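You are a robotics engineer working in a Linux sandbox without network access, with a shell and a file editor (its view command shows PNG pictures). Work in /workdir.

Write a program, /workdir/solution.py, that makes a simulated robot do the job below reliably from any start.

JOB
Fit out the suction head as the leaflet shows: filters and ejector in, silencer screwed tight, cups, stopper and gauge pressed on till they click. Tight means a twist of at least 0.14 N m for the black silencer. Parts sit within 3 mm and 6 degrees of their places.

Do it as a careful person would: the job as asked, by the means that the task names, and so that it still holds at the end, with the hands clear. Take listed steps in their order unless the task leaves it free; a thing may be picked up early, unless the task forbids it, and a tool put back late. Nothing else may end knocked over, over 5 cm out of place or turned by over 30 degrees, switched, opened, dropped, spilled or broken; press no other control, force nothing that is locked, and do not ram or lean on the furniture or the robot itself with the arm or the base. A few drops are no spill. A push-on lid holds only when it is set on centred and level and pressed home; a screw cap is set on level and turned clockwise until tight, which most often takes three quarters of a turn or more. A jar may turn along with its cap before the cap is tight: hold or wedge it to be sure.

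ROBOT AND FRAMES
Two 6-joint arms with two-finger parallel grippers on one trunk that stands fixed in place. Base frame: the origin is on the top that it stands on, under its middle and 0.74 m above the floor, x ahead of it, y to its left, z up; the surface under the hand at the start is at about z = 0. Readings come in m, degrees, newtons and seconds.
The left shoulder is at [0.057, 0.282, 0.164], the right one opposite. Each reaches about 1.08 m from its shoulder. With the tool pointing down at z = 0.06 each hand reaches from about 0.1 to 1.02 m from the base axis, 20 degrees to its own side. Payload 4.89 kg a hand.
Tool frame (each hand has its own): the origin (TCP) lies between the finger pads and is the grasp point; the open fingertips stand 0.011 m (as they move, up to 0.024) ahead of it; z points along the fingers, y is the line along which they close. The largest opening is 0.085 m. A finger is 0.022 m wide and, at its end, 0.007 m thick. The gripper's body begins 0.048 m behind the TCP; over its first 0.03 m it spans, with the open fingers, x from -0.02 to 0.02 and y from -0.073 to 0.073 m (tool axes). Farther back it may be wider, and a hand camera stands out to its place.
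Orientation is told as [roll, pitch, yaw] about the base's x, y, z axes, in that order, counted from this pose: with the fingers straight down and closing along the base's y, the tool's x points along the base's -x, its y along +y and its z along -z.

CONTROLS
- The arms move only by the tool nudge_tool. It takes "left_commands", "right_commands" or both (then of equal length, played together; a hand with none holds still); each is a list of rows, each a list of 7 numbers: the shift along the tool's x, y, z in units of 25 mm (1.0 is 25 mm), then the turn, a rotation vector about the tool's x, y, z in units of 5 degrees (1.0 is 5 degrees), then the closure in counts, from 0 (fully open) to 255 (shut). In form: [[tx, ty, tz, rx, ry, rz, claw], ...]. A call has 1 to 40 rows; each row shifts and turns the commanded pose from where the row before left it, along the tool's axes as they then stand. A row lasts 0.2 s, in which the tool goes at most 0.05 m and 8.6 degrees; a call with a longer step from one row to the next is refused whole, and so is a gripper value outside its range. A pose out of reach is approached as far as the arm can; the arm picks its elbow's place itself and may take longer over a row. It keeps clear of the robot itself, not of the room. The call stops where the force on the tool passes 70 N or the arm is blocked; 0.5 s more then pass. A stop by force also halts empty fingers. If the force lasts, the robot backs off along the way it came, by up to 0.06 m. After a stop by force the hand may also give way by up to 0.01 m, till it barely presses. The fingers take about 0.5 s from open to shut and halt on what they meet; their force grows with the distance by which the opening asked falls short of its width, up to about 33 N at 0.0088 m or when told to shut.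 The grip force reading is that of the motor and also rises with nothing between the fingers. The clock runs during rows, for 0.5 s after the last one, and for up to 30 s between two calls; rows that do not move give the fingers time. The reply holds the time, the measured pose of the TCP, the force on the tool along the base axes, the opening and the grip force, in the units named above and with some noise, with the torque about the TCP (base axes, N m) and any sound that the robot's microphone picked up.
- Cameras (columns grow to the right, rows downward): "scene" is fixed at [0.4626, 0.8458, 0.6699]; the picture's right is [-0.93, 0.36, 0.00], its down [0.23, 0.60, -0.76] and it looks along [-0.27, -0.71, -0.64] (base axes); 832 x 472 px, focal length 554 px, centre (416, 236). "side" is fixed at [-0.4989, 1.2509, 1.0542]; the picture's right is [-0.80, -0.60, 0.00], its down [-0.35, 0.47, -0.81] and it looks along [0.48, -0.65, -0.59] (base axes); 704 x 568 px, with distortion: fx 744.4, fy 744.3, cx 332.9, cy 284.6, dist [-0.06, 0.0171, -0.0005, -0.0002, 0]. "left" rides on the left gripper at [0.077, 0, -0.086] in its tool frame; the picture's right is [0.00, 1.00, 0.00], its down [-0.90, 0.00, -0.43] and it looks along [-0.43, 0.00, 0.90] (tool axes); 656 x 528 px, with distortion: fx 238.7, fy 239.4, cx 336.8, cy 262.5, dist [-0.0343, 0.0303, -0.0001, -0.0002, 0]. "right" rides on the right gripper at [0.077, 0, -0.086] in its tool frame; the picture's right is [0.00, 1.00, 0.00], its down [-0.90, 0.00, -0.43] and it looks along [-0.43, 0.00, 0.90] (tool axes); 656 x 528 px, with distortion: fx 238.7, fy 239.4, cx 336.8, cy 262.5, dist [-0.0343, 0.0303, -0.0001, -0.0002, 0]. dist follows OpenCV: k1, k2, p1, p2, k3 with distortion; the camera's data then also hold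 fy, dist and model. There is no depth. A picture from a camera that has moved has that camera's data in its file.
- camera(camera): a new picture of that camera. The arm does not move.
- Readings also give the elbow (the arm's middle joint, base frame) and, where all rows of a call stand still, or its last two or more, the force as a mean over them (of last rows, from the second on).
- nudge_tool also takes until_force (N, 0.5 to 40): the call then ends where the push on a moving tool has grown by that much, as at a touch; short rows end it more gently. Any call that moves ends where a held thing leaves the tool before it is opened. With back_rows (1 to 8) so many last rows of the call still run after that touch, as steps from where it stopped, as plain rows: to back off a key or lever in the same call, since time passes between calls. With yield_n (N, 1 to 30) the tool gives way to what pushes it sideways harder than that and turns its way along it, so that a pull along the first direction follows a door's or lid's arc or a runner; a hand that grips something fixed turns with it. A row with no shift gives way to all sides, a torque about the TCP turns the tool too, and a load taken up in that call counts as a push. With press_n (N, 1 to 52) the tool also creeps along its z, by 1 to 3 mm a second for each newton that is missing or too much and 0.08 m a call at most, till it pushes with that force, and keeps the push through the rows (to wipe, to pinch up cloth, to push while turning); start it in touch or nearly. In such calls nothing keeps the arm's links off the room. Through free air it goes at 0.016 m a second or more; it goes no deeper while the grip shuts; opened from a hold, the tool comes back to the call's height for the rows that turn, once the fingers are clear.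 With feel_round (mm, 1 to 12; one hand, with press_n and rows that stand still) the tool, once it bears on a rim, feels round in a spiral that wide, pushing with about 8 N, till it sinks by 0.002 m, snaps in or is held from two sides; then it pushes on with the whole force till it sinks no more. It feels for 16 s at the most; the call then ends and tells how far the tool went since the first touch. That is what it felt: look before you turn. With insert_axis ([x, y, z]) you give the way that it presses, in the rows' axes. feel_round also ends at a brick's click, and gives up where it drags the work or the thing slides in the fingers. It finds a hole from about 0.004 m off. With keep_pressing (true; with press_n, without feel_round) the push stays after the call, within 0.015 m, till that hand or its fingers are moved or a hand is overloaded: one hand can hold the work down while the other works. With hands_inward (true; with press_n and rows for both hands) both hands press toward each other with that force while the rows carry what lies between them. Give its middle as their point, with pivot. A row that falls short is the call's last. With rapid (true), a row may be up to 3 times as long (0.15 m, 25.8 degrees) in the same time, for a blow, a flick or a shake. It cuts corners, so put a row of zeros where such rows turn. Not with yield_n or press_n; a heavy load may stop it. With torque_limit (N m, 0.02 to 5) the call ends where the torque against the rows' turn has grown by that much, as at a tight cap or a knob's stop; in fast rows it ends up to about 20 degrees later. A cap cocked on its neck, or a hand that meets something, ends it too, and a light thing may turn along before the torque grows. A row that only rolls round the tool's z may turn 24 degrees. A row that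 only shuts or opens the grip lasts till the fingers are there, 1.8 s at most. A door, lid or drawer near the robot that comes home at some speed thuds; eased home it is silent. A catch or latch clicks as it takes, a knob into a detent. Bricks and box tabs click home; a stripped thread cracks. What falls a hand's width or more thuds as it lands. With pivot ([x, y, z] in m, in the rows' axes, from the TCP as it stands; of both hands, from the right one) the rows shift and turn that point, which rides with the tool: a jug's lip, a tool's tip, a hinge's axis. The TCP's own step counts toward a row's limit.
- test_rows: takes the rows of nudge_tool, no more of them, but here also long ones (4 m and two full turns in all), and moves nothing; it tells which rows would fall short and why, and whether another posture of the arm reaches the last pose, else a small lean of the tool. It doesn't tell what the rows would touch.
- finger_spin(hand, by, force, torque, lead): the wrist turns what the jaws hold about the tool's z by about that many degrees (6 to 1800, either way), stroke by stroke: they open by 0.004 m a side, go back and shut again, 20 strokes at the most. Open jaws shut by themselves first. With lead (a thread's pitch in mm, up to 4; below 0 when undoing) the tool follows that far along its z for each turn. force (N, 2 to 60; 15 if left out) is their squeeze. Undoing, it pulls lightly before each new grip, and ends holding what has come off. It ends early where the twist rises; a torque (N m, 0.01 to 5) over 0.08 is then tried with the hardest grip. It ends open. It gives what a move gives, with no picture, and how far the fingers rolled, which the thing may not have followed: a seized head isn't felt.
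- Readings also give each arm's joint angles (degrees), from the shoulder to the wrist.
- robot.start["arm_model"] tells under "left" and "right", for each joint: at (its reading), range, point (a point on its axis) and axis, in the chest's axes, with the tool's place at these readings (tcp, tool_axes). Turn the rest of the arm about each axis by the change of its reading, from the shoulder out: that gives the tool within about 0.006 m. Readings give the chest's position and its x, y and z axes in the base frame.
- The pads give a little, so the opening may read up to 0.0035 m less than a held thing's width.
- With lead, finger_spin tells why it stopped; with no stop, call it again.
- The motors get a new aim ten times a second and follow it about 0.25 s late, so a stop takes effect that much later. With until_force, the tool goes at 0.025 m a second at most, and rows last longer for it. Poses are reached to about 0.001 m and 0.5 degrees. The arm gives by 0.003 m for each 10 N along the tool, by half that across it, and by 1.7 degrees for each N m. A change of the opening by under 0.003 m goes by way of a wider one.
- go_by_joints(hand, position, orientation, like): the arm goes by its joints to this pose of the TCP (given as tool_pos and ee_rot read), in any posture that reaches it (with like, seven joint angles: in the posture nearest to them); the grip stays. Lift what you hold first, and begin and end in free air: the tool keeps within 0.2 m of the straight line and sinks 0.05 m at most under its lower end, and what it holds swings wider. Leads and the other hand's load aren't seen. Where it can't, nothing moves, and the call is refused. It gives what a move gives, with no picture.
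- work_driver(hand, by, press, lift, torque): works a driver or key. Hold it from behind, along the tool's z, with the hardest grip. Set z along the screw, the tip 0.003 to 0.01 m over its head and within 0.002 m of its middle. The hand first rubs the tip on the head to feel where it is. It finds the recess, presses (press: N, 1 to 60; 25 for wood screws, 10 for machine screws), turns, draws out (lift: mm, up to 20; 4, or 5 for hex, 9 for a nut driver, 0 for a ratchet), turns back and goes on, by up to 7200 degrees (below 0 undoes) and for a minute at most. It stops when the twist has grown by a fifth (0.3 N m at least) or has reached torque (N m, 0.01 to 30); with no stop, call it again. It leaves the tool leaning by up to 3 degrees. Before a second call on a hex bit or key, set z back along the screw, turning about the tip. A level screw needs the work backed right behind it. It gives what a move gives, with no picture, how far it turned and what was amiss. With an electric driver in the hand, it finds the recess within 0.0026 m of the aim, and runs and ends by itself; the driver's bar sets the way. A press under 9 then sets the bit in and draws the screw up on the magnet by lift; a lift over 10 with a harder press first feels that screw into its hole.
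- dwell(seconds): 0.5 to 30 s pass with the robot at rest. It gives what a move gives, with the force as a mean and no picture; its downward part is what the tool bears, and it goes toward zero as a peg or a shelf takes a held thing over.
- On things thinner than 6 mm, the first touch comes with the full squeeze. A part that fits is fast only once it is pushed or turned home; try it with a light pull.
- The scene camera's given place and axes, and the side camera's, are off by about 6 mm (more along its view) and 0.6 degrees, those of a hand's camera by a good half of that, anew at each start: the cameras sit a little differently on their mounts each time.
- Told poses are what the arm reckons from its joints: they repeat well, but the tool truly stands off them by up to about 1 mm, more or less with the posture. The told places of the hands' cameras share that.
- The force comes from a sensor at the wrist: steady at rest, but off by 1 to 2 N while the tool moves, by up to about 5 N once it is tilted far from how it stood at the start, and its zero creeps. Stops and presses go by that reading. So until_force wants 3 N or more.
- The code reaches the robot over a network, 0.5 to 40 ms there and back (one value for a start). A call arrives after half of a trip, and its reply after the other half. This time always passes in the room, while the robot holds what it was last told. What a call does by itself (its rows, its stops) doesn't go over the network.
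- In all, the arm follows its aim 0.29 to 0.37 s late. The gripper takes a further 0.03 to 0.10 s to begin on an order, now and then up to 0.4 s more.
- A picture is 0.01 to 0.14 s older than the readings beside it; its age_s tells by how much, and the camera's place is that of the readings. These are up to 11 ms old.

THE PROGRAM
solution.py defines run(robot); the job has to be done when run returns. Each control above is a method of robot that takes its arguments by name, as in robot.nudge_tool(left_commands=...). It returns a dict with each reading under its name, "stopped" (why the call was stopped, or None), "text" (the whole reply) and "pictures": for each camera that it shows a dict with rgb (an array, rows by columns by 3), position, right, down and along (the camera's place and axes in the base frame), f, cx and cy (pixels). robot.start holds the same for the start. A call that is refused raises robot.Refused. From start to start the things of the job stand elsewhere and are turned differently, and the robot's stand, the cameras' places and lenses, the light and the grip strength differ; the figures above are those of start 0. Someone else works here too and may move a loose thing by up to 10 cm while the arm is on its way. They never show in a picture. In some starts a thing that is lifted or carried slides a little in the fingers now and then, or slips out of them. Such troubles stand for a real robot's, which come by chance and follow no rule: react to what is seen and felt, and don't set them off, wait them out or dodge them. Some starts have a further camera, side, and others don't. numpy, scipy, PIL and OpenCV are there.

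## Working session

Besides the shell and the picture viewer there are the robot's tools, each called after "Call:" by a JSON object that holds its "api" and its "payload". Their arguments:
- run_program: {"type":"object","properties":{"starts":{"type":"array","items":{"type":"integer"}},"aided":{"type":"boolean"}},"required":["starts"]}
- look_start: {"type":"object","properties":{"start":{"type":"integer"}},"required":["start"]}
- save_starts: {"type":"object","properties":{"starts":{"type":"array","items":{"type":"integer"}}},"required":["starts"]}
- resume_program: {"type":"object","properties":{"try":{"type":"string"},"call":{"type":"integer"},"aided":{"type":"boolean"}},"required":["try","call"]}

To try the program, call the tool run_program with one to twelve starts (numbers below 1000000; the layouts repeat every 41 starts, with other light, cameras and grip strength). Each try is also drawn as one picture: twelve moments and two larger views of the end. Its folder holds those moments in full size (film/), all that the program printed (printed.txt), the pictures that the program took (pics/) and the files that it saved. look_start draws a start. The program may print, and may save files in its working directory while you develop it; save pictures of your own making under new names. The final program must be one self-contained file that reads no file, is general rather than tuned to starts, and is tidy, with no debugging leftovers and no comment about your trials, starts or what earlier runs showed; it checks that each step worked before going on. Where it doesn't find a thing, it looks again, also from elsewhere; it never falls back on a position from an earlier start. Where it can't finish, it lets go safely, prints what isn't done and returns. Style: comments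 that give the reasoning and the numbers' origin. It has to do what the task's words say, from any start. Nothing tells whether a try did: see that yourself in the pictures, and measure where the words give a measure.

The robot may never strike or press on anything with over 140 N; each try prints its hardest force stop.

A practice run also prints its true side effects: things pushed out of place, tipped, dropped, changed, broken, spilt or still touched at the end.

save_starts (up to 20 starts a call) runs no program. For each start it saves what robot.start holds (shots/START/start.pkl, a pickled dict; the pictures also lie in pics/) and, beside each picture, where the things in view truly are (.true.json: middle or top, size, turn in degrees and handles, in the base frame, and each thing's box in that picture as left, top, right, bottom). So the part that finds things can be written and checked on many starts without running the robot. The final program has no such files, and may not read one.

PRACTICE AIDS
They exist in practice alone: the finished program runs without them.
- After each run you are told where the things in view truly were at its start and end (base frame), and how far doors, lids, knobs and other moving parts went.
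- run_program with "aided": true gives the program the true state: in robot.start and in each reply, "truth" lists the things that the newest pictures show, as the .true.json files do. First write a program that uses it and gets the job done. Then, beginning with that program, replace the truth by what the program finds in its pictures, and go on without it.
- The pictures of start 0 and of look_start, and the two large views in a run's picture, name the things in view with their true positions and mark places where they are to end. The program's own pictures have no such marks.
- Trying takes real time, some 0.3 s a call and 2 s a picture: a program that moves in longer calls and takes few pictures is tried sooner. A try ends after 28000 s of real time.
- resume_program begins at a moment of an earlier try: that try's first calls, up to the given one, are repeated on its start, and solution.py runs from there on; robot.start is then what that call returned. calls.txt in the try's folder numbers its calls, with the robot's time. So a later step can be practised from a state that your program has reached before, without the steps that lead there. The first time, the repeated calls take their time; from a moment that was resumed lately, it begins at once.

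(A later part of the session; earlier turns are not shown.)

```bash
cd /workdir; wc -l src/*.py; cat src/a_model.py
```

```text
   390 src/a_model.py
   555 src/b_vision.py
   260 src/c_arm.py
   195 src/d_plan.py
   177 src/e_bench.py
   504 src/f_job.py
  2081 total
"""Fit out the suction head: filters, cups, ejector, silencer, stopper and gauge.

The hand cameras survey the bench and are calibrated on the head's bores. Every part is a
solid of revolution, so its pose follows from its outline in two close pictures. A planner
picks arm and grip so that both the pick and the fitting are reachable and clear; a part
that cannot be fitted from the way it lies is set down another way first. Each fitting is
checked by feel and by sight before the next begins.

Lengths are in metres and angles in degrees. Tables of sizes are in millimetres.
"""
import contextlib
import functools
import itertools
from collections import namedtuple

import cv2
import numpy as np
from scipy.ndimage import grey_opening, map_coordinates, maximum_filter, median_filter
from scipy.optimize import least_squares
from scipy.spatial.transform import Rotation

MM = 0.001
X, Y, UP = np.eye(3)


# ------------------------------------------------------------------ geometry

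def unit(v):
    return v / np.sqrt((v * v).sum(-1, keepdims=True) + 1e-24)


def cross(a, b):
    """For single vectors, where numpy's own is slow."""
    return np.array([a[1] * b[2] - a[2] * b[1], a[2] * b[0] - a[0] * b[2], a[0] * b[1] - a[1] * b[0]])


def turn(axis, degrees):
    return Rotation.from_rotvec(axis * np.radians(degrees)).as_matrix()


def angle(a, b):
    return np.degrees(np.arccos(np.clip(a @ b, -1, 1)))


def heading(degrees):
    return np.array([np.cos(np.radians(degrees)), np.sin(np.radians(degrees)), 0])


def tilted(way, degrees):
    """The direction so far from the vertical, leaning that way."""
    return UP * np.cos(np.radians(degrees)) + heading(np.degrees(np.arctan2(way[1], way[0]))) * np.sin(np.radians(degrees))


def across(axis):
    """A direction square to axis: the one nearest to y, unless axis itself is near y."""
    hint = Y if abs(axis[1]) < 0.8 else X
    return unit(hint - axis * (hint @ axis))


def grid(*axes):
    return np.stack(np.meshgrid(*axes, indexing="ij"), -1).reshape(-1, len(axes))


def ring(radius, count, height=0.0):
    return np.array([radius * heading(360 * i / count) + height * UP for i in range(count)])


class Pose(namedtuple("Pose", "p R")):
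    """A position and the axes that go with it, as the columns of R."""

    def to_world(self, points):
        return self.p + np.asarray(points) @ self.R.T

    def to_local(self, points):
        return (np.asarray(points) - self.p) @ self.R

    def moved(self, shift):
        return Pose(self.p + shift, self.R)


def on_bench(x, y, yaw):
    return Pose(np.array([x, y, 0.0]), turn(UP, yaw))


def yaw_of(pose):
    return np.degrees(np.arctan2(pose.R[1, 0], pose.R[0, 0]))


class Solid:
    """An obstacle: a box, or a cylinder about its own z, given by its half sizes."""

    def __init__(self, pose, half, is_round=False):
        self.pose, self.half, self.is_round = pose, np.asarray(half, float), is_round
        self.corner = self.half[[0, 0, 1]] if is_round else self.half
        extent = np.abs(pose.R) @ self.corner
        self.bounds = np.array([pose.p - extent, pose.p + extent])

    def distance(self, points):
        x, y, z = np.abs(self.pose.to_local(points)).T
        offsets = [q - half for q, half in zip((np.sqrt(x * x + y * y), z) if self.is_round else (x, y, z), self.half)]
        outside = np.sqrt(sum(np.maximum(q, 0) ** 2 for q in offsets))
        return (outside + np.minimum(functools.reduce(np.maximum, offsets), 0)).T

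    def meets(self, eye, rays, margin):
        """Which of the lines of sight pass through it, or within the margin."""
        half = self.corner + margin
        start, way = self.pose.to_local(eye), rays @ self.pose.R + 1e-12
        first, second = (-half - start) / way, (half - start) / way
        enters, leaves = np.minimum(first, second).max(1), np.maximum(first, second).min(1)
        hit = (enters < leaves) & (leaves > 0)
        if self.is_round:
            nearest = np.clip(-way[:, :2] @ start[:2] / (way[:, :2] ** 2).sum(1), enters, leaves)
            hit &= np.linalg.norm(start[:2] + nearest[:, None] * way[:, :2], axis=1) < half[0]
        return hit


def clearance(solids, points, limit):
    """Each point's distance from the bench and the nearest solid, counted up to the limit."""
    flat = points.reshape(-1, 3).T.copy()
    least = np.minimum(flat[2], limit)
    bounds = np.reshape([solid.bounds for solid in solids], (-1, 2, 3)) + [[-limit], [limit]]
    for i in np.flatnonzero(((bounds[:, 0] < flat.max(1)) & (bounds[:, 1] > flat.min(1))).all(1)):
        near = np.flatnonzero(((flat > bounds[i, 0, :, None]) & (flat < bounds[i, 1, :, None])).all(0))
        if len(near):
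            least[near] = np.minimum(least[near], solids[i].distance(flat[:, near].T))
    return least.reshape(points.shape[:-1])


def box(frame, low, high):
    low, high = np.array(low) * MM, np.array(high) * MM
    return Solid(Pose(frame.to_world((low + high) / 2), frame.R), (high - low) / 2)


def rod(start, end, radius):
    axis = unit(end - start)
    side = across(axis)
    pose = Pose((start + end) / 2, np.array([cross(side, axis), side, axis]).T)
    return Solid(pose, [radius, np.linalg.norm(end - start) / 2], True)


# --------------------------------------------------------------------- parts

class Silhouette:
    """By how much a line of sight misses a solid of revolution (below 0: it hits).

    That depends only on the line's angle to the axis and on its offset from the solid's
    middle, along and across the axis, so it is tabulated once. The solid comes in pieces:
    a profile, and the least and greatest angle from its top at which that piece shows.
    """
    CELL, HALF, STEP, UNIT = 0.35 * MM, 100, 3, 0.005 * MM

    def __init__(self, pieces, middle):
        around = ring(1, 48)
        layers = []
        for degrees in range(0, 181, self.STEP):
            sin, cos = np.sin(np.radians(degrees)), np.cos(np.radians(degrees))
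            # Drawn twice as fine as the table, with four more bits for the corners.
            mask = np.zeros((4 * self.HALF + 1,) * 2, np.uint8)
            for profile, least, most in pieces:
                rims = [np.column_stack([r * around[:, 1], (h - middle) * sin + r * around[:, 0] * cos])
                        for h, r in np.array(profile) * MM]
                for pair in zip(rims, rims[1:] or rims) if least <= degrees <= most else ():
                    corners = np.round((np.vstack(pair) / self.CELL + self.HALF) * 32)
                    cv2.fillConvexPoly(mask, cv2.convexHull(corners.astype(np.int32)), 1, shift=4)
            signed = (cv2.distanceTransform(1 - mask, cv2.DIST_L2, cv2.DIST_MASK_PRECISE)
                      - cv2.distanceTransform(mask, cv2.DIST_L2, cv2.DIST_MASK_PRECISE) + mask)
            layers.append(np.minimum(signed[::2, 2 * self.HALF::2] * self.CELL / 2, 0.1) / self.UNIT)
        self.table = np.array(layers, np.int16)

    def miss(self, centres, axes, eyes, rays):
        """One row for each pose (centres, axes), one column for each line (eyes, rays)."""
        offset = eyes - centres[:, None]
        offset = offset - (offset * rays).sum(-1, keepdims=True) * rays
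        cos = np.clip(-axes @ rays.T, -0.999999, 0.999999)
        along = np.einsum("pnk,pk->pn", offset, axes) / np.sqrt(1 - cos ** 2)
        aside = np.sqrt(np.maximum((offset ** 2).sum(-1) - along ** 2, 0))
        index = [np.degrees(np.arccos(cos)) / self.STEP,
                 along / self.CELL + self.HALF, aside / self.CELL]
        return map_coordinates(self.table, index, float, order=1, mode="nearest") * self.UNIT


class Kind:
    """A kind of part.

    profile: (height, radius) from the end that meets the head to the top.
    grip:    the heights between which the pads may hold it.
    seat:    the height of its foot over the bench once it is home.
    rim:     how far it goes into or over its port, from the port's rim to its seat.
    fixing:  "drop" (it lies in its bore), "click" or "screw".
    marks:   pieces with an outline of their own, by colour, as Silhouette takes them.
    """

    def __init__(self, name, colour, profile, grip, seat, rim, fixing, **marks):
        self.name, self.colour, self.fixing = name, colour, fixing
        self.profile = np.array(profile) * MM
        self.length = self.profile[-1, 0]
        self.grip, self.seat, self.rim = np.array(grip) * MM, seat * MM, rim * MM
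        self.width = 2 * max(r for h, r in self.profile if h >= self.grip[0])
        self.radius = np.hypot(*(self.profile - [self.length / 2, 0]).T).max()
        self.pieces = {colour: [(profile, 0, 180)], **marks}
        # It can rest on either end, and on each long side of its outline's hull.
        hull = cv2.convexHull(np.float32([(0, 0), *profile, (profile[-1][0], 0)]), returnPoints=False)
        sides = np.diff(self.profile[np.sort(hull.ravel())[1:-1] - 1], axis=0)
        self.rests = [0, 180] + [np.degrees(np.arctan2(h, r)) for h, r in sides if h > 8 * MM]

    @functools.lru_cache(None)
    def faces(self, seated):
        """The outlines that the part shows, by colour. A stem is hidden once it is in."""
        cut = self.rim / MM if seated and self.profile[0, 1] < 6 * MM else 0
        if seated and not cut:
            return self.faces(False)
        faces = {}
        for colour, pieces in self.pieces.items():
            shown = [([(max(h, cut), r if h >= cut else np.interp(cut, *np.transpose(profile))) for h, r in profile],
                      *angles) for profile, *angles in pieces if profile[-1][0] > cut]
            if shown:
                faces[colour] = Silhouette(shown, self.length / 2)
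        return faces


# Sizes as measured on the parts in side view; seats and rims as felt while pressing them home.
FILTER = Kind("filter", "white", [(0, 3), (1.5, 4), (13.4, 4), (13.5, 6.1), (23.7, 6.1), (24.5, 5.3)],
              (13.5, 24), 39, 13.5, "drop", lit=[([(24.1, 5.7)], 0, 75), ([(0.5, 3.5)], 105, 180)])
SLEEVE = [(0, 10.7), (0.7, 11.15), (11.5, 11.15)]
SMALL_CUP = Kind("small cup", "orange", SLEEVE + [(14.8, 12.2), (18.3, 10.6), (21.8, 12.2), (25.8, 10.6),
                                                  (32.9, 13.4), (33.6, 13.4)], (14, 33), 41, 11.5, "click")
LARGE_CUP = Kind("large cup", "blue", SLEEVE + [(14.8, 16.3), (18.3, 13.1), (21.8, 16.3), (25.8, 13.1),
                                                (32.9, 17.4), (33.6, 17.4)], (14, 33), 41, 11.5, "click")
EJECTOR = Kind("ejector", "green", [(0, 3.8), (2, 5.3), (20.5, 5.3), (21.2, 4.8), (22.8, 4.8),
                                    (23.5, 5.3), (35.2, 5.3), (36, 4.7)], (18, 35), 36, 18, "drop")
SILENCER = Kind("silencer", "black", [(0, 13), (1.2, 14.3), (13, 14.3), (13.5, 13.5), (36, 13.5),
                                      (38, 12.2)], (8, 36), 41, 13, "screw", smooth=[([(38, 12.2)], 0, 70)])
STOPPER = Kind("stopper", "red", [(0, 2.8), (1.5, 3.8), (11.9, 3.8), (12, 7.8), (25.2, 7.8), (26, 7)],
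               (12, 25), 38, 12, "click")
DRUM, STEM = [(16, 18.3), (17.7, 19.9), (32, 19.9), (33, 19.2)], [(0, 2.8), (1.5, 3.8), (12, 3.8)]
GAUGE = Kind("gauge", "black", STEM + [(12, 6.8), (16, 6.8)] + DRUM, (18, 32), 38.5, 12, "click",
             black=[(DRUM, 0, 180)], lit=[([(33, 18)], 0, 87)], brass=[(STEM, 75, 180)])
KINDS = (FILTER, SMALL_CUP, LARGE_CUP, EJECTOR, SILENCER, STOPPER, GAUGE)

RIM = ring(1, 12)


class Part(namedtuple("Part", "kind centre axis fit", defaults=[0.0])):
    """A part's middle and the way its top points, on the bench or in a tool's frame.

    fit tells how well that matched the pictures, from 0 to 1.
    """

    def at(self, height):
        return self.centre + (height - self.kind.length / 2) * self.axis

    def moved(self, shift):
        return self._replace(centre=self.centre + shift)

    def rims(self):
        """Points on its edges, with the lowest of each among them."""
        side = unit(cross(self.axis, UP)) if abs(self.axis[2]) < 0.9999 else across(self.axis)
        heights, radii = self.kind.profile.T[..., None, None]
        return (self.at(heights) + radii * (RIM @ [side, cross(self.axis, side), self.axis])).reshape(-1, 3)

    def skin(self):
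        """Points on its edges and on the faces between them."""
        rims = self.rims().reshape(-1, len(RIM), 3)
        return np.linspace(rims[:-1], rims[1:], 4).reshape(-1, 3)

    def to_world(self, pose):
        return Part(self.kind, pose.to_world(self.centre), pose.R @ self.axis)

    def to_local(self, pose):
        return Part(self.kind, pose.to_local(self.centre), self.axis @ pose.R)

    def solids(self):
        """Two cylinders: its lower end, and the rest from where it widens."""
        h, r = self.kind.profile.T
        split = max(h[r > 0.85 * r.max()].min() - 2 * MM, 2 * MM)
        return [rod(self.at(0), self.at(split), r[h <= max(split, 2 * MM)].max()),
                rod(self.at(split), self.at(self.kind.length), r.max())]

    def contains(self, point):
        return (np.linalg.norm(point - self.centre) < self.kind.radius + 2 * MM
                and any(solid.distance(point) < 2 * MM for solid in self.solids()))


def resting(kind, place, axis=UP):
    """The part with its middle over that place and its lowest point at that height."""
    part = Part(kind, place, axis)
    return part.moved((place[2] - part.rims()[:, 2].min()) * UP)


# ----------------------------------------------------------------- the bench

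# The head's ports from its middle, as measured: x, y, height at which the dark of the bore
# begins (1 mm under the rim), radius of the bore, outer radius.
PORTS = np.array([(0.1, -113.9, 49.2, 4.4, 9.8), (-27.9, -58.1, 49, 4.4, 9.8), (26.1, -58.1, 52.7, 6.3, 10.3)]
                 + [(x, y, 51.7, 4.6, 8.2) for y in (0, 59, 117.9) for x in (-28, 28)]) * MM
END_PORT, PLAIN_PORT, BRASS_PORT = 0, 1, 2
TRAY_TOP, PLATE_TOP = 6 * MM, 35 * MM

# The leaflet's steps in their order: each kind, and the ports that take it.
STEPS = ((FILTER, (3, 4, 5, 6, 7, 8)), (SMALL_CUP, (5, 6)), (LARGE_CUP, (3, 4, 7, 8)),
         (EJECTOR, (BRASS_PORT,)), (SILENCER, (BRASS_PORT,)),
         (STOPPER, (PLAIN_PORT,)), (GAUGE, (END_PORT,)))
COUNTS = {kind: len(ports) for kind, ports in STEPS}

# The two trays as measured: half sizes, then x, y, radius and top of each socket or peg.
SOCKET_TRAY = ((80.5, 102.5), [(x, y, 10, 21) for x in (0, -46.5) for y in (82.5, 38.5, -5.5, -68)]
               + [(55, 39, 10, 21), (55, -50, 6.5, 15)])
PEG_TRAY = ((62, 89.5), [(x, y, 6.5, 15) for x in (-34, 34) for y in (-62, 0, 62)])
BIN_HALF, BIN_TOP = np.array([118, 72]), 128
LEAFLET_HALF, LEAFLET_TOP = 210, np.array([193, 0, 265])    # its top edge from its foot

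# The robot's own fixed parts as measured: the mast's foot, bar and pole, and the arms' feet.
BASE = Pose(np.zeros(3), np.eye(3))
TRUNK = [rod(0 * UP, 0.075 * UP, 0.05), box(BASE, (-130, -25, 0), (70, 25, 110)),
         rod(np.array([-0.01, 0, 0.1]), np.array([-0.17, 0, 0.9]), 0.02)]
TRUNK += [rod(np.array([0.06, y, 0]), np.array([0.06, y, 0.1]), 0.078) for y in (-0.42, 0.42)]


def head_solids(head):
    """The plate, its clamps and their bolts, and the ports."""
    solids = [box(head, (-47.5, -138, 0), (47.5, 145, PLATE_TOP / MM))]
    for y in (-96.5, 103.5):
        solids.append(box(head, (-68.5, y - 14, 0), (68.5, y + 14, 12.5)))
        solids += [rod(*head.to_world(np.array([(x, y, 0), (x, y, 16)]) * MM), 5.5 * MM) for x in (-58.5, 58.5)]
    return solids + [rod(head.to_world([x, y, PLATE_TOP]), head.to_world([x, y, z + MM]), r)
                     for x, y, z, _, r in PORTS]


def wall_solids(head):
    """The head is clamped to the bench, so the walls stand at fixed distances from it."""
    frame = on_bench(*head.p[:2], 0)
    return [box(frame, (450, -900, 0), (550, 900, 1500)), box(frame, (-900, -890, 0), (550, -790, 1500))]


def tray_solids(pose, tray):
    (x, y), pegs = tray
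    return [box(pose, (-x, -y, -10), (x, y, TRAY_TOP / MM))] + [
        rod(pose.to_world([x, y, 0]), pose.to_world([x, y, top]), r) for x, y, r, top in np.array(pegs) * MM]


def leaflet_solids(pose):
    """A block whose front is the sheet, deep enough to take in the stand behind it."""
    lean = Pose(pose.p, pose.R @ turn(Y, angle(unit(LEAFLET_TOP), UP)))
    return [box(lean, (-2, -LEAFLET_HALF - 4, 0), (250, LEAFLET_HALF + 4, np.linalg.norm(LEAFLET_TOP) + 4))]


# --------------------------------------------------------------- the gripper

LENS = np.array([0.077, 0, -0.086])


def tip_reach(gap):
    """How far the fingertips stand ahead of the TCP: they swing on 57.5 mm links."""
    return np.sqrt(57.5 ** 2 - (gap / MM / 2 - 5.7) ** 2) * MM - 33 * MM


def finger_boxes(gap):
    """Low and high corners (tool frame, as measured) of pads, their backs and the links."""
    half, tip = gap / MM / 2, tip_reach(gap) / MM
    one = [((-11, half, tip - 8), (11, half + 7.5, tip)),
           ((-11, half, tip - 38), (11, half + 13, tip - 7)),
           ((-14, half, tip - 47), (14, half + 16, tip - 38)),
           ((-20, half, tip - 75), (20, half + 32, tip - 47))]
    return one + [((a[0], -b[1], a[2]), (b[0], -a[1], b[2])) for a, b in one]


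# The palm, the links' roots, the camera with its stem, and the box opposite it.
PALM_BOXES = [((-27, -38, -100), (20, 38, -44)), ((-14, -72, -95), (14, 72, -62)),
              ((65, -15, -119), (102, 15, -83)), ((35, -7, -126), (70, 7, -100)),
              ((-56, -18, -123), (-30, 18, -83))]


def edge_points(boxes, spacing):
    """Points along the boxes' edges. All obstacles are too thick to pass between those."""
    points = []
    for low, high in boxes:
        counts = np.ceil(np.subtract(high, low) / spacing).astype(int) + 1
        lattice = grid(*map(np.linspace, low, high, counts))
        points.append(lattice[((lattice == low) | (lattice == high)).sum(1) >= 2])
    return np.vstack(points) * MM


@functools.lru_cache(64)
def finger_points(gap):
    boxes = finger_boxes(gap)
    return np.vstack([edge_points(boxes[0::4] + boxes[1::4], 6), edge_points(boxes[2::4] + boxes[3::4], 14)])


PALM = edge_points(PALM_BOXES, 20)
GRIPPER = np.vstack([PALM, edge_points(finger_boxes(0.06), 25), edge_points(finger_boxes(0.01)[:1], 25)])
```

```bash
cd /workdir; cat src/d_plan.py
```

```text
# ------------------------------------------------------------------ planning

TRAVEL_HEIGHT = 0.1     # for the lowest point in transit; the fitted silencer's top is at 0.079
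PLAYS = np.array([14, 7, 4]) * MM       # how much wider than the part the fingers open; less if crowded
SHUT = 2 * MM       # the opening for pushing

# aim is "fit" or "fasten" (the goal is a port), "turn" (the part as it is to be set down),
# "free" (it is set down wherever it can be) or "shove" (the tool's pose after the push).
Plan = namedtuple("Plan", "cost arm hold play pick goal aim", defaults=[None] * 6)


@functools.lru_cache(None)
def holds(kind, lean, rough):
    """Ways to hold a part that leans so far from the fingers' line, each with its cost.

    A long line of contact keeps the part from turning between the pads. A rough hold is
    only good enough to carry it.
    """
    axis = np.array([np.sin(np.radians(lean)), 0, -np.cos(np.radians(lean))])
    low, high = kind.grip
    along, found = np.outer(np.linspace(low - high, high - low, 41) / 2, axis), []
    for aside, depth in itertools.product((0, -4, 4, -7, 7) + (-11, 11) * rough,
                                          (-4, -1, 1.5) * rough + (3, 4.5, 6, 8, 10, 12)):
        middle = np.array([aside * MM, 0, -depth * MM])
        on_pad = (np.abs((middle + along)[:, 0]) < 10 * MM) & ((middle + along)[:, 2] < -0.5 * MM)
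        contact = on_pad.mean() * (high - low)
        if contact > (3 if rough else 6) * MM:
            centre = middle + tip_reach(kind.width) * UP + (kind.length - low - high) / 2 * axis
            found.append(((max(16 * MM - contact, 0) / (8 * MM)) ** 2 + (aside / 7) ** 2, Part(kind, centre, axis)))
    return found


def stances(part, lean):
    """The tool's axes all round a part, and what their tilt costs. The pads close about level."""
    level = unit(cross(UP, part.axis)) if abs(part.axis[2]) < 0.999 else across(part.axis)
    frame = np.column_stack([cross(part.axis, level), level, -part.axis])
    axes = frame @ turn(-UP, np.arange(0, 360, 15)[:, None]) @ turn(Y, lean)
    tilts = np.degrees(np.arccos(np.clip(-axes[:, 2, 2], -1, 1)))
    usable = (tilts < 62) & (np.abs(axes[:, 2, 1]) < 0.55)
    return axes[usable], ((tilts / 35) ** 2 + 15 * axes[:, 2, 1] ** 2)[usable]


def lifted(pose, by):
    """The pose raised along the pads' faces, so that they slide past the part."""
    way = UP - pose.R[:, 1] * pose.R[2, 1]
    return pose.moved(way * by / way[2])


def hover(pose, part):
    """The pose above this one at which the fingers and the part are at travelling height."""
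    return lifted(pose, TRAVEL_HEIGHT - min(part.rims()[:, 2].min(), pose.p[2] - 0.02))


def aligned(pose, hold, goal):
    """The pose, changed as little as will do to bring the held part onto its goal."""
    axes = Rotation.align_vectors([goal.axis], [pose.R @ hold.axis])[0].as_matrix() @ pose.R
    return Pose(goal.centre - axes @ hold.centre, axes)


def crowding(room, wanted):
    """The cost of having less room than wanted."""
    return np.where(room > wanted / 10, 3 * (1 - np.minimum(room / wanted, 1)) ** 2, np.inf)


class Site:
    """A place at which a part is picked or put, and what it costs each arm to stand there.

    Obstacles rise from the bench, so a gripper that is clear down there is clear straight above.
    wanted is the room that the fingers should have, and slack what may be added to it.
    """

    def __init__(self, part, solids, others, wanted, slack):
        self.part, self.solids, self.others, self.wanted, self.slack = part, solids, others, wanted, slack
        self.stances, self.postures, self.crowdings = {}, {}, {}

    def hemmed(self, shifts):
        """How near the part comes, shifted by each of these, to anything but what it rests on."""
        skin = self.part.skin()
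        beside = [solid for solid in self.solids if solid.bounds[1, 2] > skin[:, 2].min() + 3 * MM
                  and solid.distance(self.part.centre) < 0.13]
        return functools.reduce(np.minimum, (solid.distance(skin + shifts[:, None]).min(1) for solid in beside),
                                np.full(len(shifts), 0.02))

    def around(self, lean):
        if lean not in self.stances:
            self.stances[lean] = stances(self.part, lean)
        return self.stances[lean]

    def posture(self, arm, pose):
        """The cost of the arm's links, from down at the part to travelling height."""
        above = hover(pose, self.part)
        path = [arm.inverse(pose), arm.inverse(above)]
        if path[0] is None or path[1] is None or arm.was_refused(pose) or min(map(arm.leeway, path)) < 0:
            return np.inf
        solids = self.solids + self.others[arm]
        room = min(arm.room(path[0], solids, -0.1 * UP[None]), arm.room(path[1], solids, PALM))
        # An unwound wrist and a short reach make for short ways and small errors.
        return (crowding(room, 0.04) * (1 if room > 0.015 else np.inf) + 0.3 * (path[0][5] / 150) ** 2
                + np.linalg.norm(pose.p - FOOT * arm.mirror) ** 2)

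    def crowded(self, hold, play, axes):
        """For each of the tool's axes, the cost of what stands near the fingers and the palm."""
        key = (*hold.centre, *hold.axis, play)
        if key not in self.crowdings:
            places, costs = self.part.centre - axes @ hold.centre, np.zeros(len(axes))
            shut, wide = finger_points(hold.kind.width), finger_points(hold.kind.width + play)
            for points, wanted, rise in ((shut, self.wanted, 0), (PALM, 0.015, 0), (wide, self.wanted, 0),
                                         (wide, self.wanted, 0.02)):
                free = np.isfinite(costs) & (np.abs(axes[:, 2, 1]) > 0.1 if rise else True)
                if free.any():
                    poses = [lifted(Pose(*pose), rise) for pose in zip(places[free], axes[free])]
                    room = clearance(self.solids, np.array([pose.to_world(points) for pose in poses]), wanted)
                    costs[free] = np.maximum(costs[free], crowding(room.min(1) + self.slack, wanted))
            self.crowdings[key] = costs
        return self.crowdings[key]

    def best(self, hold, play, arm, limit=np.inf):
        """The least cost of this hold here and the tool's pose for it, if that is under the limit."""
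        lean, best = round(np.degrees(np.arctan2(hold.axis[0], -hold.axis[2])), 1), (np.inf, None)
        axes, costs = self.around(lean)
        if any(cost + self.postures.get((arm, lean, i), 0) < limit for i, cost in enumerate(costs)):
            costs = costs + self.crowded(hold, play, axes)
            for i in np.argsort(costs):
                if costs[i] + 0.1 < limit:      # the links cost at least that
                    pose = Pose(self.part.centre - axes[i] @ hold.centre, axes[i])
                    # Holds differ by too little to matter to the links, so those are checked once.
                    if (arm, lean, i) not in self.postures:
                        self.postures[arm, lean, i] = self.posture(arm, pose)
                    if costs[i] + self.postures[arm, lean, i] < limit:
                        best = limit, _ = costs[i] + self.postures[arm, lean, i], pose
        return best


def plan_move(source, target, arms, centred=False, rough=False, limit=np.inf):
    """The cheapest way under the limit to take a part from one site to another in one grip, or None.

    arms gives each arm's own cost. Holds are tried in the order of the least they can cost.
    A centred hold has the part on the tool's axis.
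    """
    options = []
    for lean in [0] if centred else range(-180, 180, 15):
        tilts = [site.around(lean)[1] for site in (source, target)]
        if len(tilts[0]) and len(tilts[1]):
            options += [(cost + tilts[0].min() + tilts[1].min(), cost, tilts[1].min(), hold)
                        for cost, hold in holds(source.part.kind, lean, rough) if not (centred and hold.centre[0])]
    best = Plan(limit)
    for least, cost, put_tilt, hold in sorted(options, key=lambda option: option[0]):
        if least + 1 > best.cost:       # the links and the crowding hardly ever cost less than 1
            break
        for arm, (extra, play) in itertools.product(arms, enumerate(PLAYS[:2 + rough])):
            total = cost + extra + arms[arm]
            pick_cost, pick = source.best(hold, play, arm, best.cost - total - put_tilt)
            if pick:
                total += pick_cost + target.best(hold, min(play, PLAYS[1]), arm, best.cost - total - pick_cost)[0]
                if total < best.cost:
                    best = Plan(total, arm, hold, play, pick, target.part, "turn")
    return best if best.arm else None


def plan_shove(site, arms):
    """A push with the shut fingers that brings a part out into the open, or None.

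    They are set down behind it or, where there is no room for that, on top of it to drag it.
    """
    part, skin, options = site.part, site.part.skin(), []
    fingers, lengths = finger_points(SHUT), np.arange(0, 0.081, 0.004)
    bottom, top = skin[:, 2].min(), skin[:, 2].max()
    for degrees in range(0, 360, 15):
        way, side = heading(degrees), heading(degrees + 90)
        rooms = site.hemmed(np.outer(lengths, way))
        passable = (np.minimum.accumulate(rooms) > min(rooms[0], 0) - 0.5 * MM) & (lengths > 0.015)
        costs = np.where(passable, (0.02 - rooms) / (4 * MM) + lengths / 0.04, np.inf)
        for yaw, pitch, shift in itertools.product(range(0, 360, 90), (0, -25, 25), (0, -6 * MM, 6 * MM)):
            axes = turn(UP, degrees + yaw) @ turn(Y, pitch) @ DOWN
            blade = fingers @ axes.T
            tip = blade[blade[:, 2] < blade[:, 2].min() + 0.1 * MM].mean(0)
            cost = costs.min() + abs(pitch) / 25 + abs(shift) / 0.012
            for height in np.arange(bottom + 3 * MM, top - 3 * MM, 4 * MM):
                front = ((blade - tip) @ way)[blade[:, 2] - tip[2] < top - height].max()
                back = ((part.centre - skin) @ way)[skin[:, 2] > height].max()
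                place = part.centre * [1, 1, 0] + height * UP - (front + back + 3 * MM) * way + shift * side
                options.append((cost + height / top, Pose(place - tip, axes), (lengths[costs.argmin()] + 3 * MM) * way))
            # The arm's give turns 1.5 mm into some 5 N.
            place = skin[skin[:, 2] > top - MM].mean(0) - 1.5 * MM * UP + 3 * MM * way + shift * side
            options.append((cost + 4, Pose(place - tip, axes), lengths[costs.argmin()] * way))
    for cost, start, push in sorted(options, key=lambda option: option[0]):
        way = np.linspace(0 * push, push, 9)[:, None]
        if np.isfinite(cost) and all(clearance(site.solids, start.to_world(points) + way, 0.01).min() > room
                                     for points, room in ((fingers, 2 * MM), (PALM, 6 * MM))):
            for arm in sorted(arms, key=arms.get):
                if np.isfinite(site.posture(arm, start) + site.posture(arm, start.moved(push))):
                    return Plan(cost, arm, pick=start, goal=start.moved(push), aim="shove")
    return None
```

```bash
cd /workdir; cat src/e_bench.py; cat src/c_arm.py
```

```text
# Ways for the camera to look, in the tool's axes: along the fingers, 28 degrees towards them,
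# and as far to each side. Any two are about 30 degrees apart and clear of the open fingers.
SIGHTS = unit(np.array([(0, 0, 1), (-0.47, 0, 0.88), (-0.2, 0.47, 0.86), (-0.2, -0.47, 0.86)]))


def is_hidden(spot, eye, solids):
    """Whether one of the solids, other than those at the spot, stands in the line of sight."""
    others = [solid for solid in solids if solid.distance(spot) > 3 * MM]
    return clearance(others, np.linspace(spot, eye, 40)[3:], 0.01).min() < 3 * MM


class Bench:
    """What is known of the bench, and the planning that needs it."""
    CREDIBLE = 0.25     # parts fit by 0.3 to 0.9 and shadows seldom by this much
    AWKWARD = 11        # a plan that costs more has next to no room or hold

    def __init__(self, arms):
        self.arms = arms
        self.head = None
        self.screens = []       # tall things: walls, leaflet and bin
        self.supports = []      # what parts may lie on: head and trays
        self.loose = []         # parts seen and hunches, the best fitting first
        self.fitted = {}        # by kind and port

    def bounds(self):
        """The corners of the bench top, which reaches 0.65 m to each side of the head."""
        return np.array([0.02, self.head.p[1] - 0.64]), self.head.p[:2] + [0.43, 0.64]

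    def seat(self, kind, port, head):
        return resting(kind, head.to_world([*PORTS[port, :2], kind.seat]))

    def open_ports(self, kind):
        return [port for port in dict(STEPS)[kind] if (kind, port) not in self.fitted]

    def port_under(self, part):
        """The open port in which the part stands, though perhaps not yet home; or None."""
        for port in self.open_ports(part.kind):
            off = part.centre - self.seat(part.kind, port, self.head).centre
            if np.hypot(*off[:2]) < 3 * MM and abs(off[2]) < 7 * MM and angle(part.axis, UP) < 12:
                return port
        return None

    def note(self, parts):
        """Take in parts just seen. A credible one takes the place of what was known there."""
        for new in sorted(parts, key=lambda part: part.fit):
            there = [old for old in self.loose if (new.contains(old.centre) or old.contains(new.centre))
                     and (new.kind is old.kind or new.fit > old.fit + 0.15)]
            if new.fit > self.CREDIBLE or not there:
                self.loose = [old for old in self.loose if not any(old is part for part in there)] + [new]
        self.loose.sort(key=lambda part: -part.fit)

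    def explains(self, part, found):
        """Whether that is only another reading of a fitted part, or of one found that fits better."""
        rivals = [other for other in self.fitted.values() if other.kind is part.kind or other.kind.fixing != "drop"]
        rivals += [other for other in found if other.kind is not part.kind and other.fit > part.fit + 0.05]
        return any(other.contains(part.centre) for other in rivals)

    def forget(self, part):
        self.loose = [other for other in self.loose if other is not part]

    def solids(self, without=None):
        parts = [part for part in self.loose if part.fit > self.CREDIBLE and self.open_ports(part.kind)
                 and not (without and without.contains(part.centre))]
        return (TRUNK + self.screens + self.supports
                + [solid for part in parts + list(self.fitted.values()) for solid in part.solids()])

    def other(self, arm):
        return self.arms[1 - self.arms.index(arm)]

    def parked(self, arm):
        """The other arm, where it rests while this one works."""
        other = self.other(arm)
        return other.solids(other.inverse(other.rest))

    def viewpoints(self, arm, spot, distance, like):
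        """Two clear poses from which the arm's camera sees the spot, or None.

        Best are those at about that distance, with the tool upright and turned like these axes.
        """
        solids, hand = self.solids() + self.parked(arm), np.vstack([PALM, finger_points(arm.WIDE)])
        options = []
        for yaw, pitch, extra in itertools.product(range(0, 360, 30), (0, 25, -20, 45), (0, 0.03, 0.08)):
            axes = turn(UP, yaw) @ turn(Y, pitch) @ DOWN
            options.append((abs(pitch) / 20 + angle(axes[:, 1], like[:, 1]) / 120 + extra / 0.04, axes, distance + extra))
        for strict, (_, axes, far) in itertools.product((True, False), sorted(options, key=lambda option: option[0])):
            poses = []
            for way in SIGHTS @ axes.T:
                pose = Pose(spot - far * way - axes @ LENS, axes)
                joints = arm.reach(pose) if way[2] < -0.6 and not arm.was_refused(pose) else None
                if joints is not None and arm.room(joints, solids, hand) > 0.02:
                    if not (strict and is_hidden(spot, spot - far * way, solids)):
                        poses.append(pose)
                if len(poses) == 2:
                    return poses
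        return None

    def site(self, part, without, slack=0.0):
        """The fingers want less room at a port, whose place is known better than a loose part's."""
        wanted = 7 * MM if self.port_under(part) is None else 4 * MM
        return Site(part, self.solids(without), {arm: self.parked(arm) for arm in self.arms}, wanted, slack)

    def plan_fitting(self, part, arms, origin=None, limit=np.inf):
        """The best way to a free port, or None. A silencer is held on the axis that it turns about."""
        source, best = self.site(part, origin or part), None
        for port in self.open_ports(part.kind):
            if limit > 5:       # anything cheaper is good enough
                target = self.site(self.seat(part.kind, port, self.head), origin or part)
                plan = plan_move(source, target, arms, part.kind.fixing == "screw", limit=limit)
                if plan:
                    best, limit = plan._replace(goal=port, aim="fit"), plan.cost
        return best

    def free_spots(self, near, without):
        """A few places on the bare bench with room to work in, the nearest first."""
        spots = grid(np.arange(0.2, 0.5, 0.02), np.arange(-0.5, 0.5, 0.02), [0])
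        room = np.min([solid.distance(spots + 2 * MM * UP) for solid in self.solids(without)], axis=0)
        costs = np.linalg.norm(spots - near, axis=1) + 8 * np.maximum(0.06 - room, 0)
        costs += 3 * np.maximum(0.3 - np.hypot(spots[:, 0] - FOOT[0], np.abs(spots[:, 1]) + FOOT[1]), 0)
        costs[(room < 0.03) | (np.abs(spots[:, 1] - self.head.p[1]) > 0.58)] = np.inf
        for _ in range(5):
            if np.isfinite(costs.min()):
                spot = spots[costs.argmin()]
                costs[np.linalg.norm(spots - spot, axis=1) < 0.08] = np.inf
                yield spot

    def plan_turning(self, part, arms):
        """A way to set the part down elsewhere, standing or else lying, from where it can go on."""
        source, anyone = self.site(part, part), dict.fromkeys(self.arms, 0)
        if not plan_move(source, source, arms):
            return None
        spots, headings = list(self.free_spots(part.centre, part)), ring(1, 8)
        lying = [tilted(way, min(part.kind.rests, key=lambda tilt: abs(tilt - 90))) for way in headings]
        if part.axis[2] < -0.5:
            # Upside down: let go just over the bench and well past its balance, it falls on its side.
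            plans = (plan_move(source, self.site(resting(part.kind, spot + 5 * MM * UP, tilted(way, 115)), part), arms)
                     for spot, way in itertools.product(spots, headings))
            return next(filter(None, plans), None)
        for axes in ([UP], lying):
            for spot, axis in itertools.product(spots, axes):
                target = self.site(resting(part.kind, spot, axis), part)
                plan = plan_move(source, target, arms)
                if plan and (self.plan_fitting(target.part, anyone, part) if axis is UP
                             else self.goes_on(target, part)):
                    return plan
        return None

    def goes_on(self, site, origin):
        """Whether a part that lies at this site can be stood up, on the spot or on its port."""
        anyone, part = dict.fromkeys(self.arms, 0), site.part
        standing = self.site(resting(part.kind, part.centre * [1, 1, 0]), origin)
        return bool(plan_move(site, standing, anyone, limit=self.AWKWARD)
                    or self.plan_fitting(part, anyone, origin, self.AWKWARD))

    def plan(self, part, arms, stubborn):
        """What to do with a part: fit it or, where that is awkward or impossible, better how it lies.

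        A stubborn part has been tried for in vain, so it is pushed to another place first.
        """
        kind, port, site = part.kind, self.port_under(part), self.site(part, part)
        if port is not None and kind.fixing != "drop":
            # It may be fast already, so it is not pulled out but pressed or turned where it is.
            site = self.site(self.seat(kind, port, self.head).moved((part.at(0)[2] - kind.seat) * UP), part)
            plan = plan_move(site, site, arms, kind.fixing == "screw")
            return plan and plan._replace(goal=port, aim="fasten")
        shove = stubborn and port is None and plan_shove(site, arms)
        best = shove or self.plan_fitting(part, arms)
        if shove or best and best.cost < self.AWKWARD:
            return best
        detour = self.plan_turning(part, arms)
        if detour and (not best or detour.cost < best.cost - 1):
            best = detour
        if not best or site.hemmed(0 * UP[None])[0] < 0.015:
            rough = plan_move(site, site, arms, rough=True, limit=best.cost - 3 if best else np.inf)
            best = rough._replace(aim="free") if rough else best
        return best or plan_shove(site, arms)


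# ---------------------------------------------------------------------- arms

DOWN = np.diag([-1.0, 1, -1])       # the tool's axes when its three angles read 0
JOINT_RANGE = np.array([(-170, -95, 2, -66, -170, -175), (170, 112, 164, 273, 170, 175)])
FOOT = np.array([0.06, -0.42, 0.164])       # where the right arm's first two axes meet
UPPER, FORE, ASIDE, WRIST, HAND = 0.425, 0.392, 0.134, 0.1, 0.242       # from its arm_model


class Chain:
    """An arm's kinematics, elbow up. The left arm is the right one's mirror image."""

    def __init__(self, side):
        self.mirror = np.array([1, -side, 1])

    def forward(self, joints):
        """The tool's pose, and the links as (start, end, radius)."""
        q = np.radians(joints)
        out, aside = heading(joints[0]), heading(joints[0] + 90)

        def lean(by):
            return np.sin(by) * out + np.cos(by) * UP

        elbow = FOOT + UPPER * lean(q[1])
        knuckle = elbow + FORE * lean(q[1] + q[2])
        ahead = lean(q[1] + q[2] - q[3] + np.pi / 2)
        wrist = knuckle + ASIDE * aside + WRIST * ahead
        z = np.cos(q[4]) * aside - np.sin(q[4]) * lean(q[1] + q[2] - q[3])
        x = -ahead * np.cos(q[5]) - cross(z, ahead) * np.sin(q[5])
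        # The upper arm stands 0.138 m aside; the joints' housings overhang by about their radius.
        links = [(FOOT - 0.07 * UP, FOOT + 0.065 * UP, 0.062), (FOOT, FOOT + 0.205 * aside, 0.062),
                 (FOOT + 0.138 * aside, elbow + 0.138 * aside, 0.056),
                 (elbow - 0.04 * aside, elbow + 0.205 * aside, 0.07),
                 (elbow, knuckle, 0.046), (knuckle - 0.05 * aside, knuckle + ASIDE * aside, 0.042),
                 (wrist - (WRIST + 0.055) * ahead, wrist, 0.042), (wrist - 0.055 * z, wrist + (HAND - 0.1) * z, 0.042)]
        axes = np.column_stack([x, cross(z, x), z]) * np.outer(self.mirror, self.mirror)
        return (Pose((wrist + HAND * z) * self.mirror, axes),
                [(start * self.mirror, end * self.mirror, radius) for start, end, radius in links])

    def inverse(self, pose):
        """The joint angles for a pose, or None where it is out of reach."""
        x, _, z = (pose.R * np.outer(self.mirror, self.mirror)).T
        wrist = pose.p * self.mirror - HAND * z - FOOT
        if np.hypot(*wrist[:2]) < 1.5 * ASIDE:
            return None
        first = np.degrees(np.arctan2(wrist[1], wrist[0]) - np.arcsin(ASIDE / np.hypot(*wrist[:2])))
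        out, aside = heading(first), heading(first + 90)
        ahead = unit(cross(z, aside))
        far, high = (wrist - WRIST * ahead) @ out, (wrist - WRIST * ahead)[2]
        bend = np.arccos(np.clip((far ** 2 + high ** 2 - UPPER ** 2 - FORE ** 2) / (2 * UPPER * FORE), -1, 1))
        second = np.arctan2(far, high) - np.arctan2(FORE * np.sin(bend), UPPER + FORE * np.cos(bend))
        joints = np.r_[first, np.degrees([second, bend, second + bend - np.arctan2(-ahead[2], ahead @ out),
                                          np.arccos(z @ aside), np.arctan2(-x @ cross(z, ahead), -x @ ahead)])]
        # Keep off the stops, from folding up, and from where two axes line up and the arm whirls.
        inside = (joints > JOINT_RANGE[0] + 3).all() and (joints < JOINT_RANGE[1] - 3).all()
        return joints if inside and 15 < joints[2] < 157 and 20 < joints[4] < 160 else None

    def leeway(self, joints):
        """By how much the hand keeps further than 30 mm from its own arm.

        That is about where the robot begins to refuse a pose. The forearm may be 15 mm nearer.
        """
        pose, links = self.forward(joints)
        hand, (middles, radii) = pose.to_world(GRIPPER), balls(links[5:])
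        points, radii = np.vstack([hand, middles]), np.r_[np.zeros(len(hand)), radii]
        near = min((rod(*link).distance(points) - radii).min() for link in links[:3])
        return min(near, rod(*links[4]).distance(hand).min() + 0.015) - 0.03

    def reach(self, pose):
        """Like inverse, but also None where the hand comes too near its own arm."""
        joints = self.inverse(pose)
        return joints if joints is not None and self.leeway(joints) > 0 else None

    def rooms(self, path, solids, hand):
        """The least clearance on a path, up to 0.04 m, of the links and of these points of the hand.

        A third figure keeps the hand over any part that was moved unseen: with the usual
        margins it then passes 0.045 m over the bench, and no part is taller than 0.04 m.
        """
        poses, links = zip(*map(self.forward, path))
        middles, radii = balls([link for posture in links for link in posture[2:]])
        points = np.vstack([pose.to_world(hand) for pose in poses])
        return np.array([(clearance(solids, middles, 0.11) - radii).min(),
                         clearance(solids, points, 0.04).min(), points[:, 2].min() - 0.03])

    def room(self, joints, solids, hand):
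        return self.rooms([joints], solids, hand).min()

    def sweep(self, stops):
        """Joint angles from stop to stop, close enough together for one row each."""
        path = []
        for start, end in zip(stops, stops[1:]):
            poses = [self.forward(joints)[0] for joints in np.linspace(start, end, 9)]
            count = 8 * max(row_count(a, b, ROW) for a, b in zip(poses, poses[1:]))
            path += list(np.linspace(start, end, int(count) + 2)[1:])
        return path


def balls(links):
    """Middles and radii of balls that fill the links."""
    middles, radii = [], []
    for start, end, radius in links:
        length = np.sqrt((end - start) @ (end - start))
        count = int(length / 0.04) + 1
        along = 0.6 * radius + (length - 1.2 * radius) * np.arange(count) / max(count - 1, 1)
        middles.append(start + along[:, None] * (end - start) / length)
        radii += [radius] * count
    return np.vstack(middles), np.array(radii)


ROW = 0.045     # the longest step, a tenth under the limit; 8 degrees go with it


def twist(start, end):
    """The rotation vector from one pose to another, in the first one's axes, in degrees."""
    return Rotation.from_matrix(start.R.T @ end.R).as_rotvec(degrees=True)


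def row_count(start, end, step):
    return max(np.linalg.norm(end.p - start.p) / step, np.linalg.norm(twist(start, end)) / 8 * ROW / step)


def line(start, end, step):
    count = int(row_count(start, end, step)) + 1
    spin = twist(start, end)
    return [Pose(start.p + share * (end.p - start.p), start.R @ turn(spin, share))
            for share in np.arange(1, count + 1) / count]


class Setback(Exception):
    """Something did not work this time, and may be tried again."""


class Refusal(Setback):
    """There is no way to a pose. Nothing has moved, and later plans avoid it."""


class Arm(Chain):
    """One arm. Each move starts from the measured pose, so errors do not add up."""
    WIDE = 0.085

    def __init__(self, robot, name, side):
        super().__init__(side)
        self.robot, self.name, self.side = robot, name, side
        self.camera = Camera()
        self.head = None            # the head as this arm reckons places
        self.opening = self.WIDE    # what the fingers are told; 0 is the full squeeze
        self.held = None            # the part in the fingers, in the tool's frame
        self.heard = ""
        self.refused = []           # poses that it could not get to
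        self.free_height = 0.0      # to which it has to rise after a setback
        # Beside the work and above it, and clear of the right-hand wall.
        self.rest = Pose(np.array([0.40, 0.43 * side, 0.28]), DOWN)
        self.read(robot.start)

    def read(self, reply):
        def reading(key):
            return np.array(reply[f"{self.name}_{key}"])

        self.pose = Pose(reading("tool_pos"), Rotation.from_euler("xyz", reading("ee_rot"), True).as_matrix() @ DOWN)
        self.joints = np.delete(reading("joint angles"), 2)     # the third reading is a dummy
        self.gap, self.force = float(reading("finger_gap")), reading("wrist_force")
        self.heard += str(reply.get("heard", ""))
        return reply

    def solids(self, joints, margin=0.015):
        """The arm as an obstacle. The robot keeps more distance from it than from its mast."""
        pose, links = self.forward(joints)
        return ([rod(start, end, radius + margin) for start, end, radius in links]
                + [box(pose, (-66, -85, -125), (112, 85, 35))])

    def hand(self):
        """Points on the gripper, as it is and as it will be, and on what it holds."""
        if self.held:
            return np.vstack([PALM, finger_points(self.gap), self.held.rims()])
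        return np.vstack([PALM, finger_points(self.gap), finger_points(self.opening)])

    def rows(self, poses):
        claw = 255 * (1 - self.opening / self.WIDE)
        return [[*map(float, start.to_local(end.p) / 0.025), *map(float, twist(start, end) / 5), float(claw)]
                for start, end in zip([self.pose] + poses, poses)]

    def can_follow(self, poses):
        """Ask the robot. It takes 40 rows, but long ones, so the poses are thinned out."""
        poses = poses[::-(len(poses) // 40 + 1)][::-1]
        reply = self.robot.test_rows(**{self.name + "_commands": self.rows(poses)})
        return not any("fall short" in key for key in reply)

    def follow(self, poses, **options):
        """Go through the poses; returns whether the call was stopped on the way."""
        rows = self.rows(poses)
        for first in range(0, len(rows), 40):
            reply = self.read(self.robot.nudge_tool(**{self.name + "_commands": rows[first:first + 40]}, **options))
            if reply["stopped"] or any("leant on" in key for key in reply):
                return True
        return False

    def glide(self, poses):
        """Move through free air. Two more rows at the end let the lagging arm settle."""
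        if self.follow(poses + 2 * poses[-1:]) or np.linalg.norm(self.pose.p - poses[-1].p) > 0.015:
            raise Setback(f"the {self.name} arm was stopped on its way")

    def slide(self, goal, step=0.02):
        self.glide(line(self.pose, goal, step))

    def feel(self, goal, force, step):
        """Go straight for the goal, and return whether that force was met before it."""
        return self.follow(line(self.pose, goal, step) + [goal], until_force=force)

    def set_fingers(self, opening):
        self.opening = opening
        self.follow([self.pose])

    def route(self, goal, solids):
        """A clear way to the goal, by the joints: direct, or higher up, or by way of a hub."""
        hand, end = self.hand(), self.inverse(goal)
        if end is None:
            return None
        # The way need not be clearer than its ends.
        margins = np.minimum(0.015, self.rooms([self.joints, end], solids, hand) - 2 * MM)
        leeway = min(0, self.leeway(self.joints), self.leeway(end)) - 2 * MM
        hubs = [[]] + [[Pose(np.array([x, y * self.side, z]), DOWN)]
                       for x, y, z in ((0.34, 0.2, 0.2), (0.40, 0.43, 0.28), (0.34, 0.0, 0.3))]
        for hub, rise in itertools.product(hubs, (0, 0.04, 0.1, 0.18)):
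            over = [self.pose.moved(rise * UP), *hub, goal.moved(rise * UP)] if rise else hub
            stops = [self.joints] + [self.reach(pose) for pose in over] + [end]
            if all(stop is not None for stop in stops):
                path = self.sweep(stops)
                if (self.rooms(path, solids, hand) >= margins).all() and min(map(self.leeway, path)) > leeway:
                    poses = [self.forward(joints)[0] for joints in path]
                    if self.can_follow(poses):
                        return poses
        return None

    def travel(self, goal, solids):
        """Go there by a clear way. If that is blocked after all, back off the way that it came."""
        start, poses = self.pose, self.route(goal, solids)
        if poses is None:
            self.refused.append(goal)
            raise Refusal(f"the {self.name} arm found no clear way")
        self.free_height = 0.0
        try:
            self.glide(poses)
        except Setback:
            if not self.has_lost():
                self.refused.append(goal)
                passed = int(np.argmin([row_count(self.pose, pose, ROW) for pose in poses]))
                back = ([start] + poses)[passed::-1][:6]
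                self.follow(line(self.pose, back[0], ROW) + back)
            raise
        self.free_height = goal.p[2]

    def has_lost(self):
        return self.held is not None and self.gap < self.held.kind.width / 2

    def was_refused(self, pose):
        """That also goes for the poses near it, and for the way down from it or up."""
        return any(np.linalg.norm((pose.p - other.p) * [1, 1, 0.25]) < 0.03 and np.linalg.norm(twist(pose, other)) < 20
                   for other in self.refused)
```

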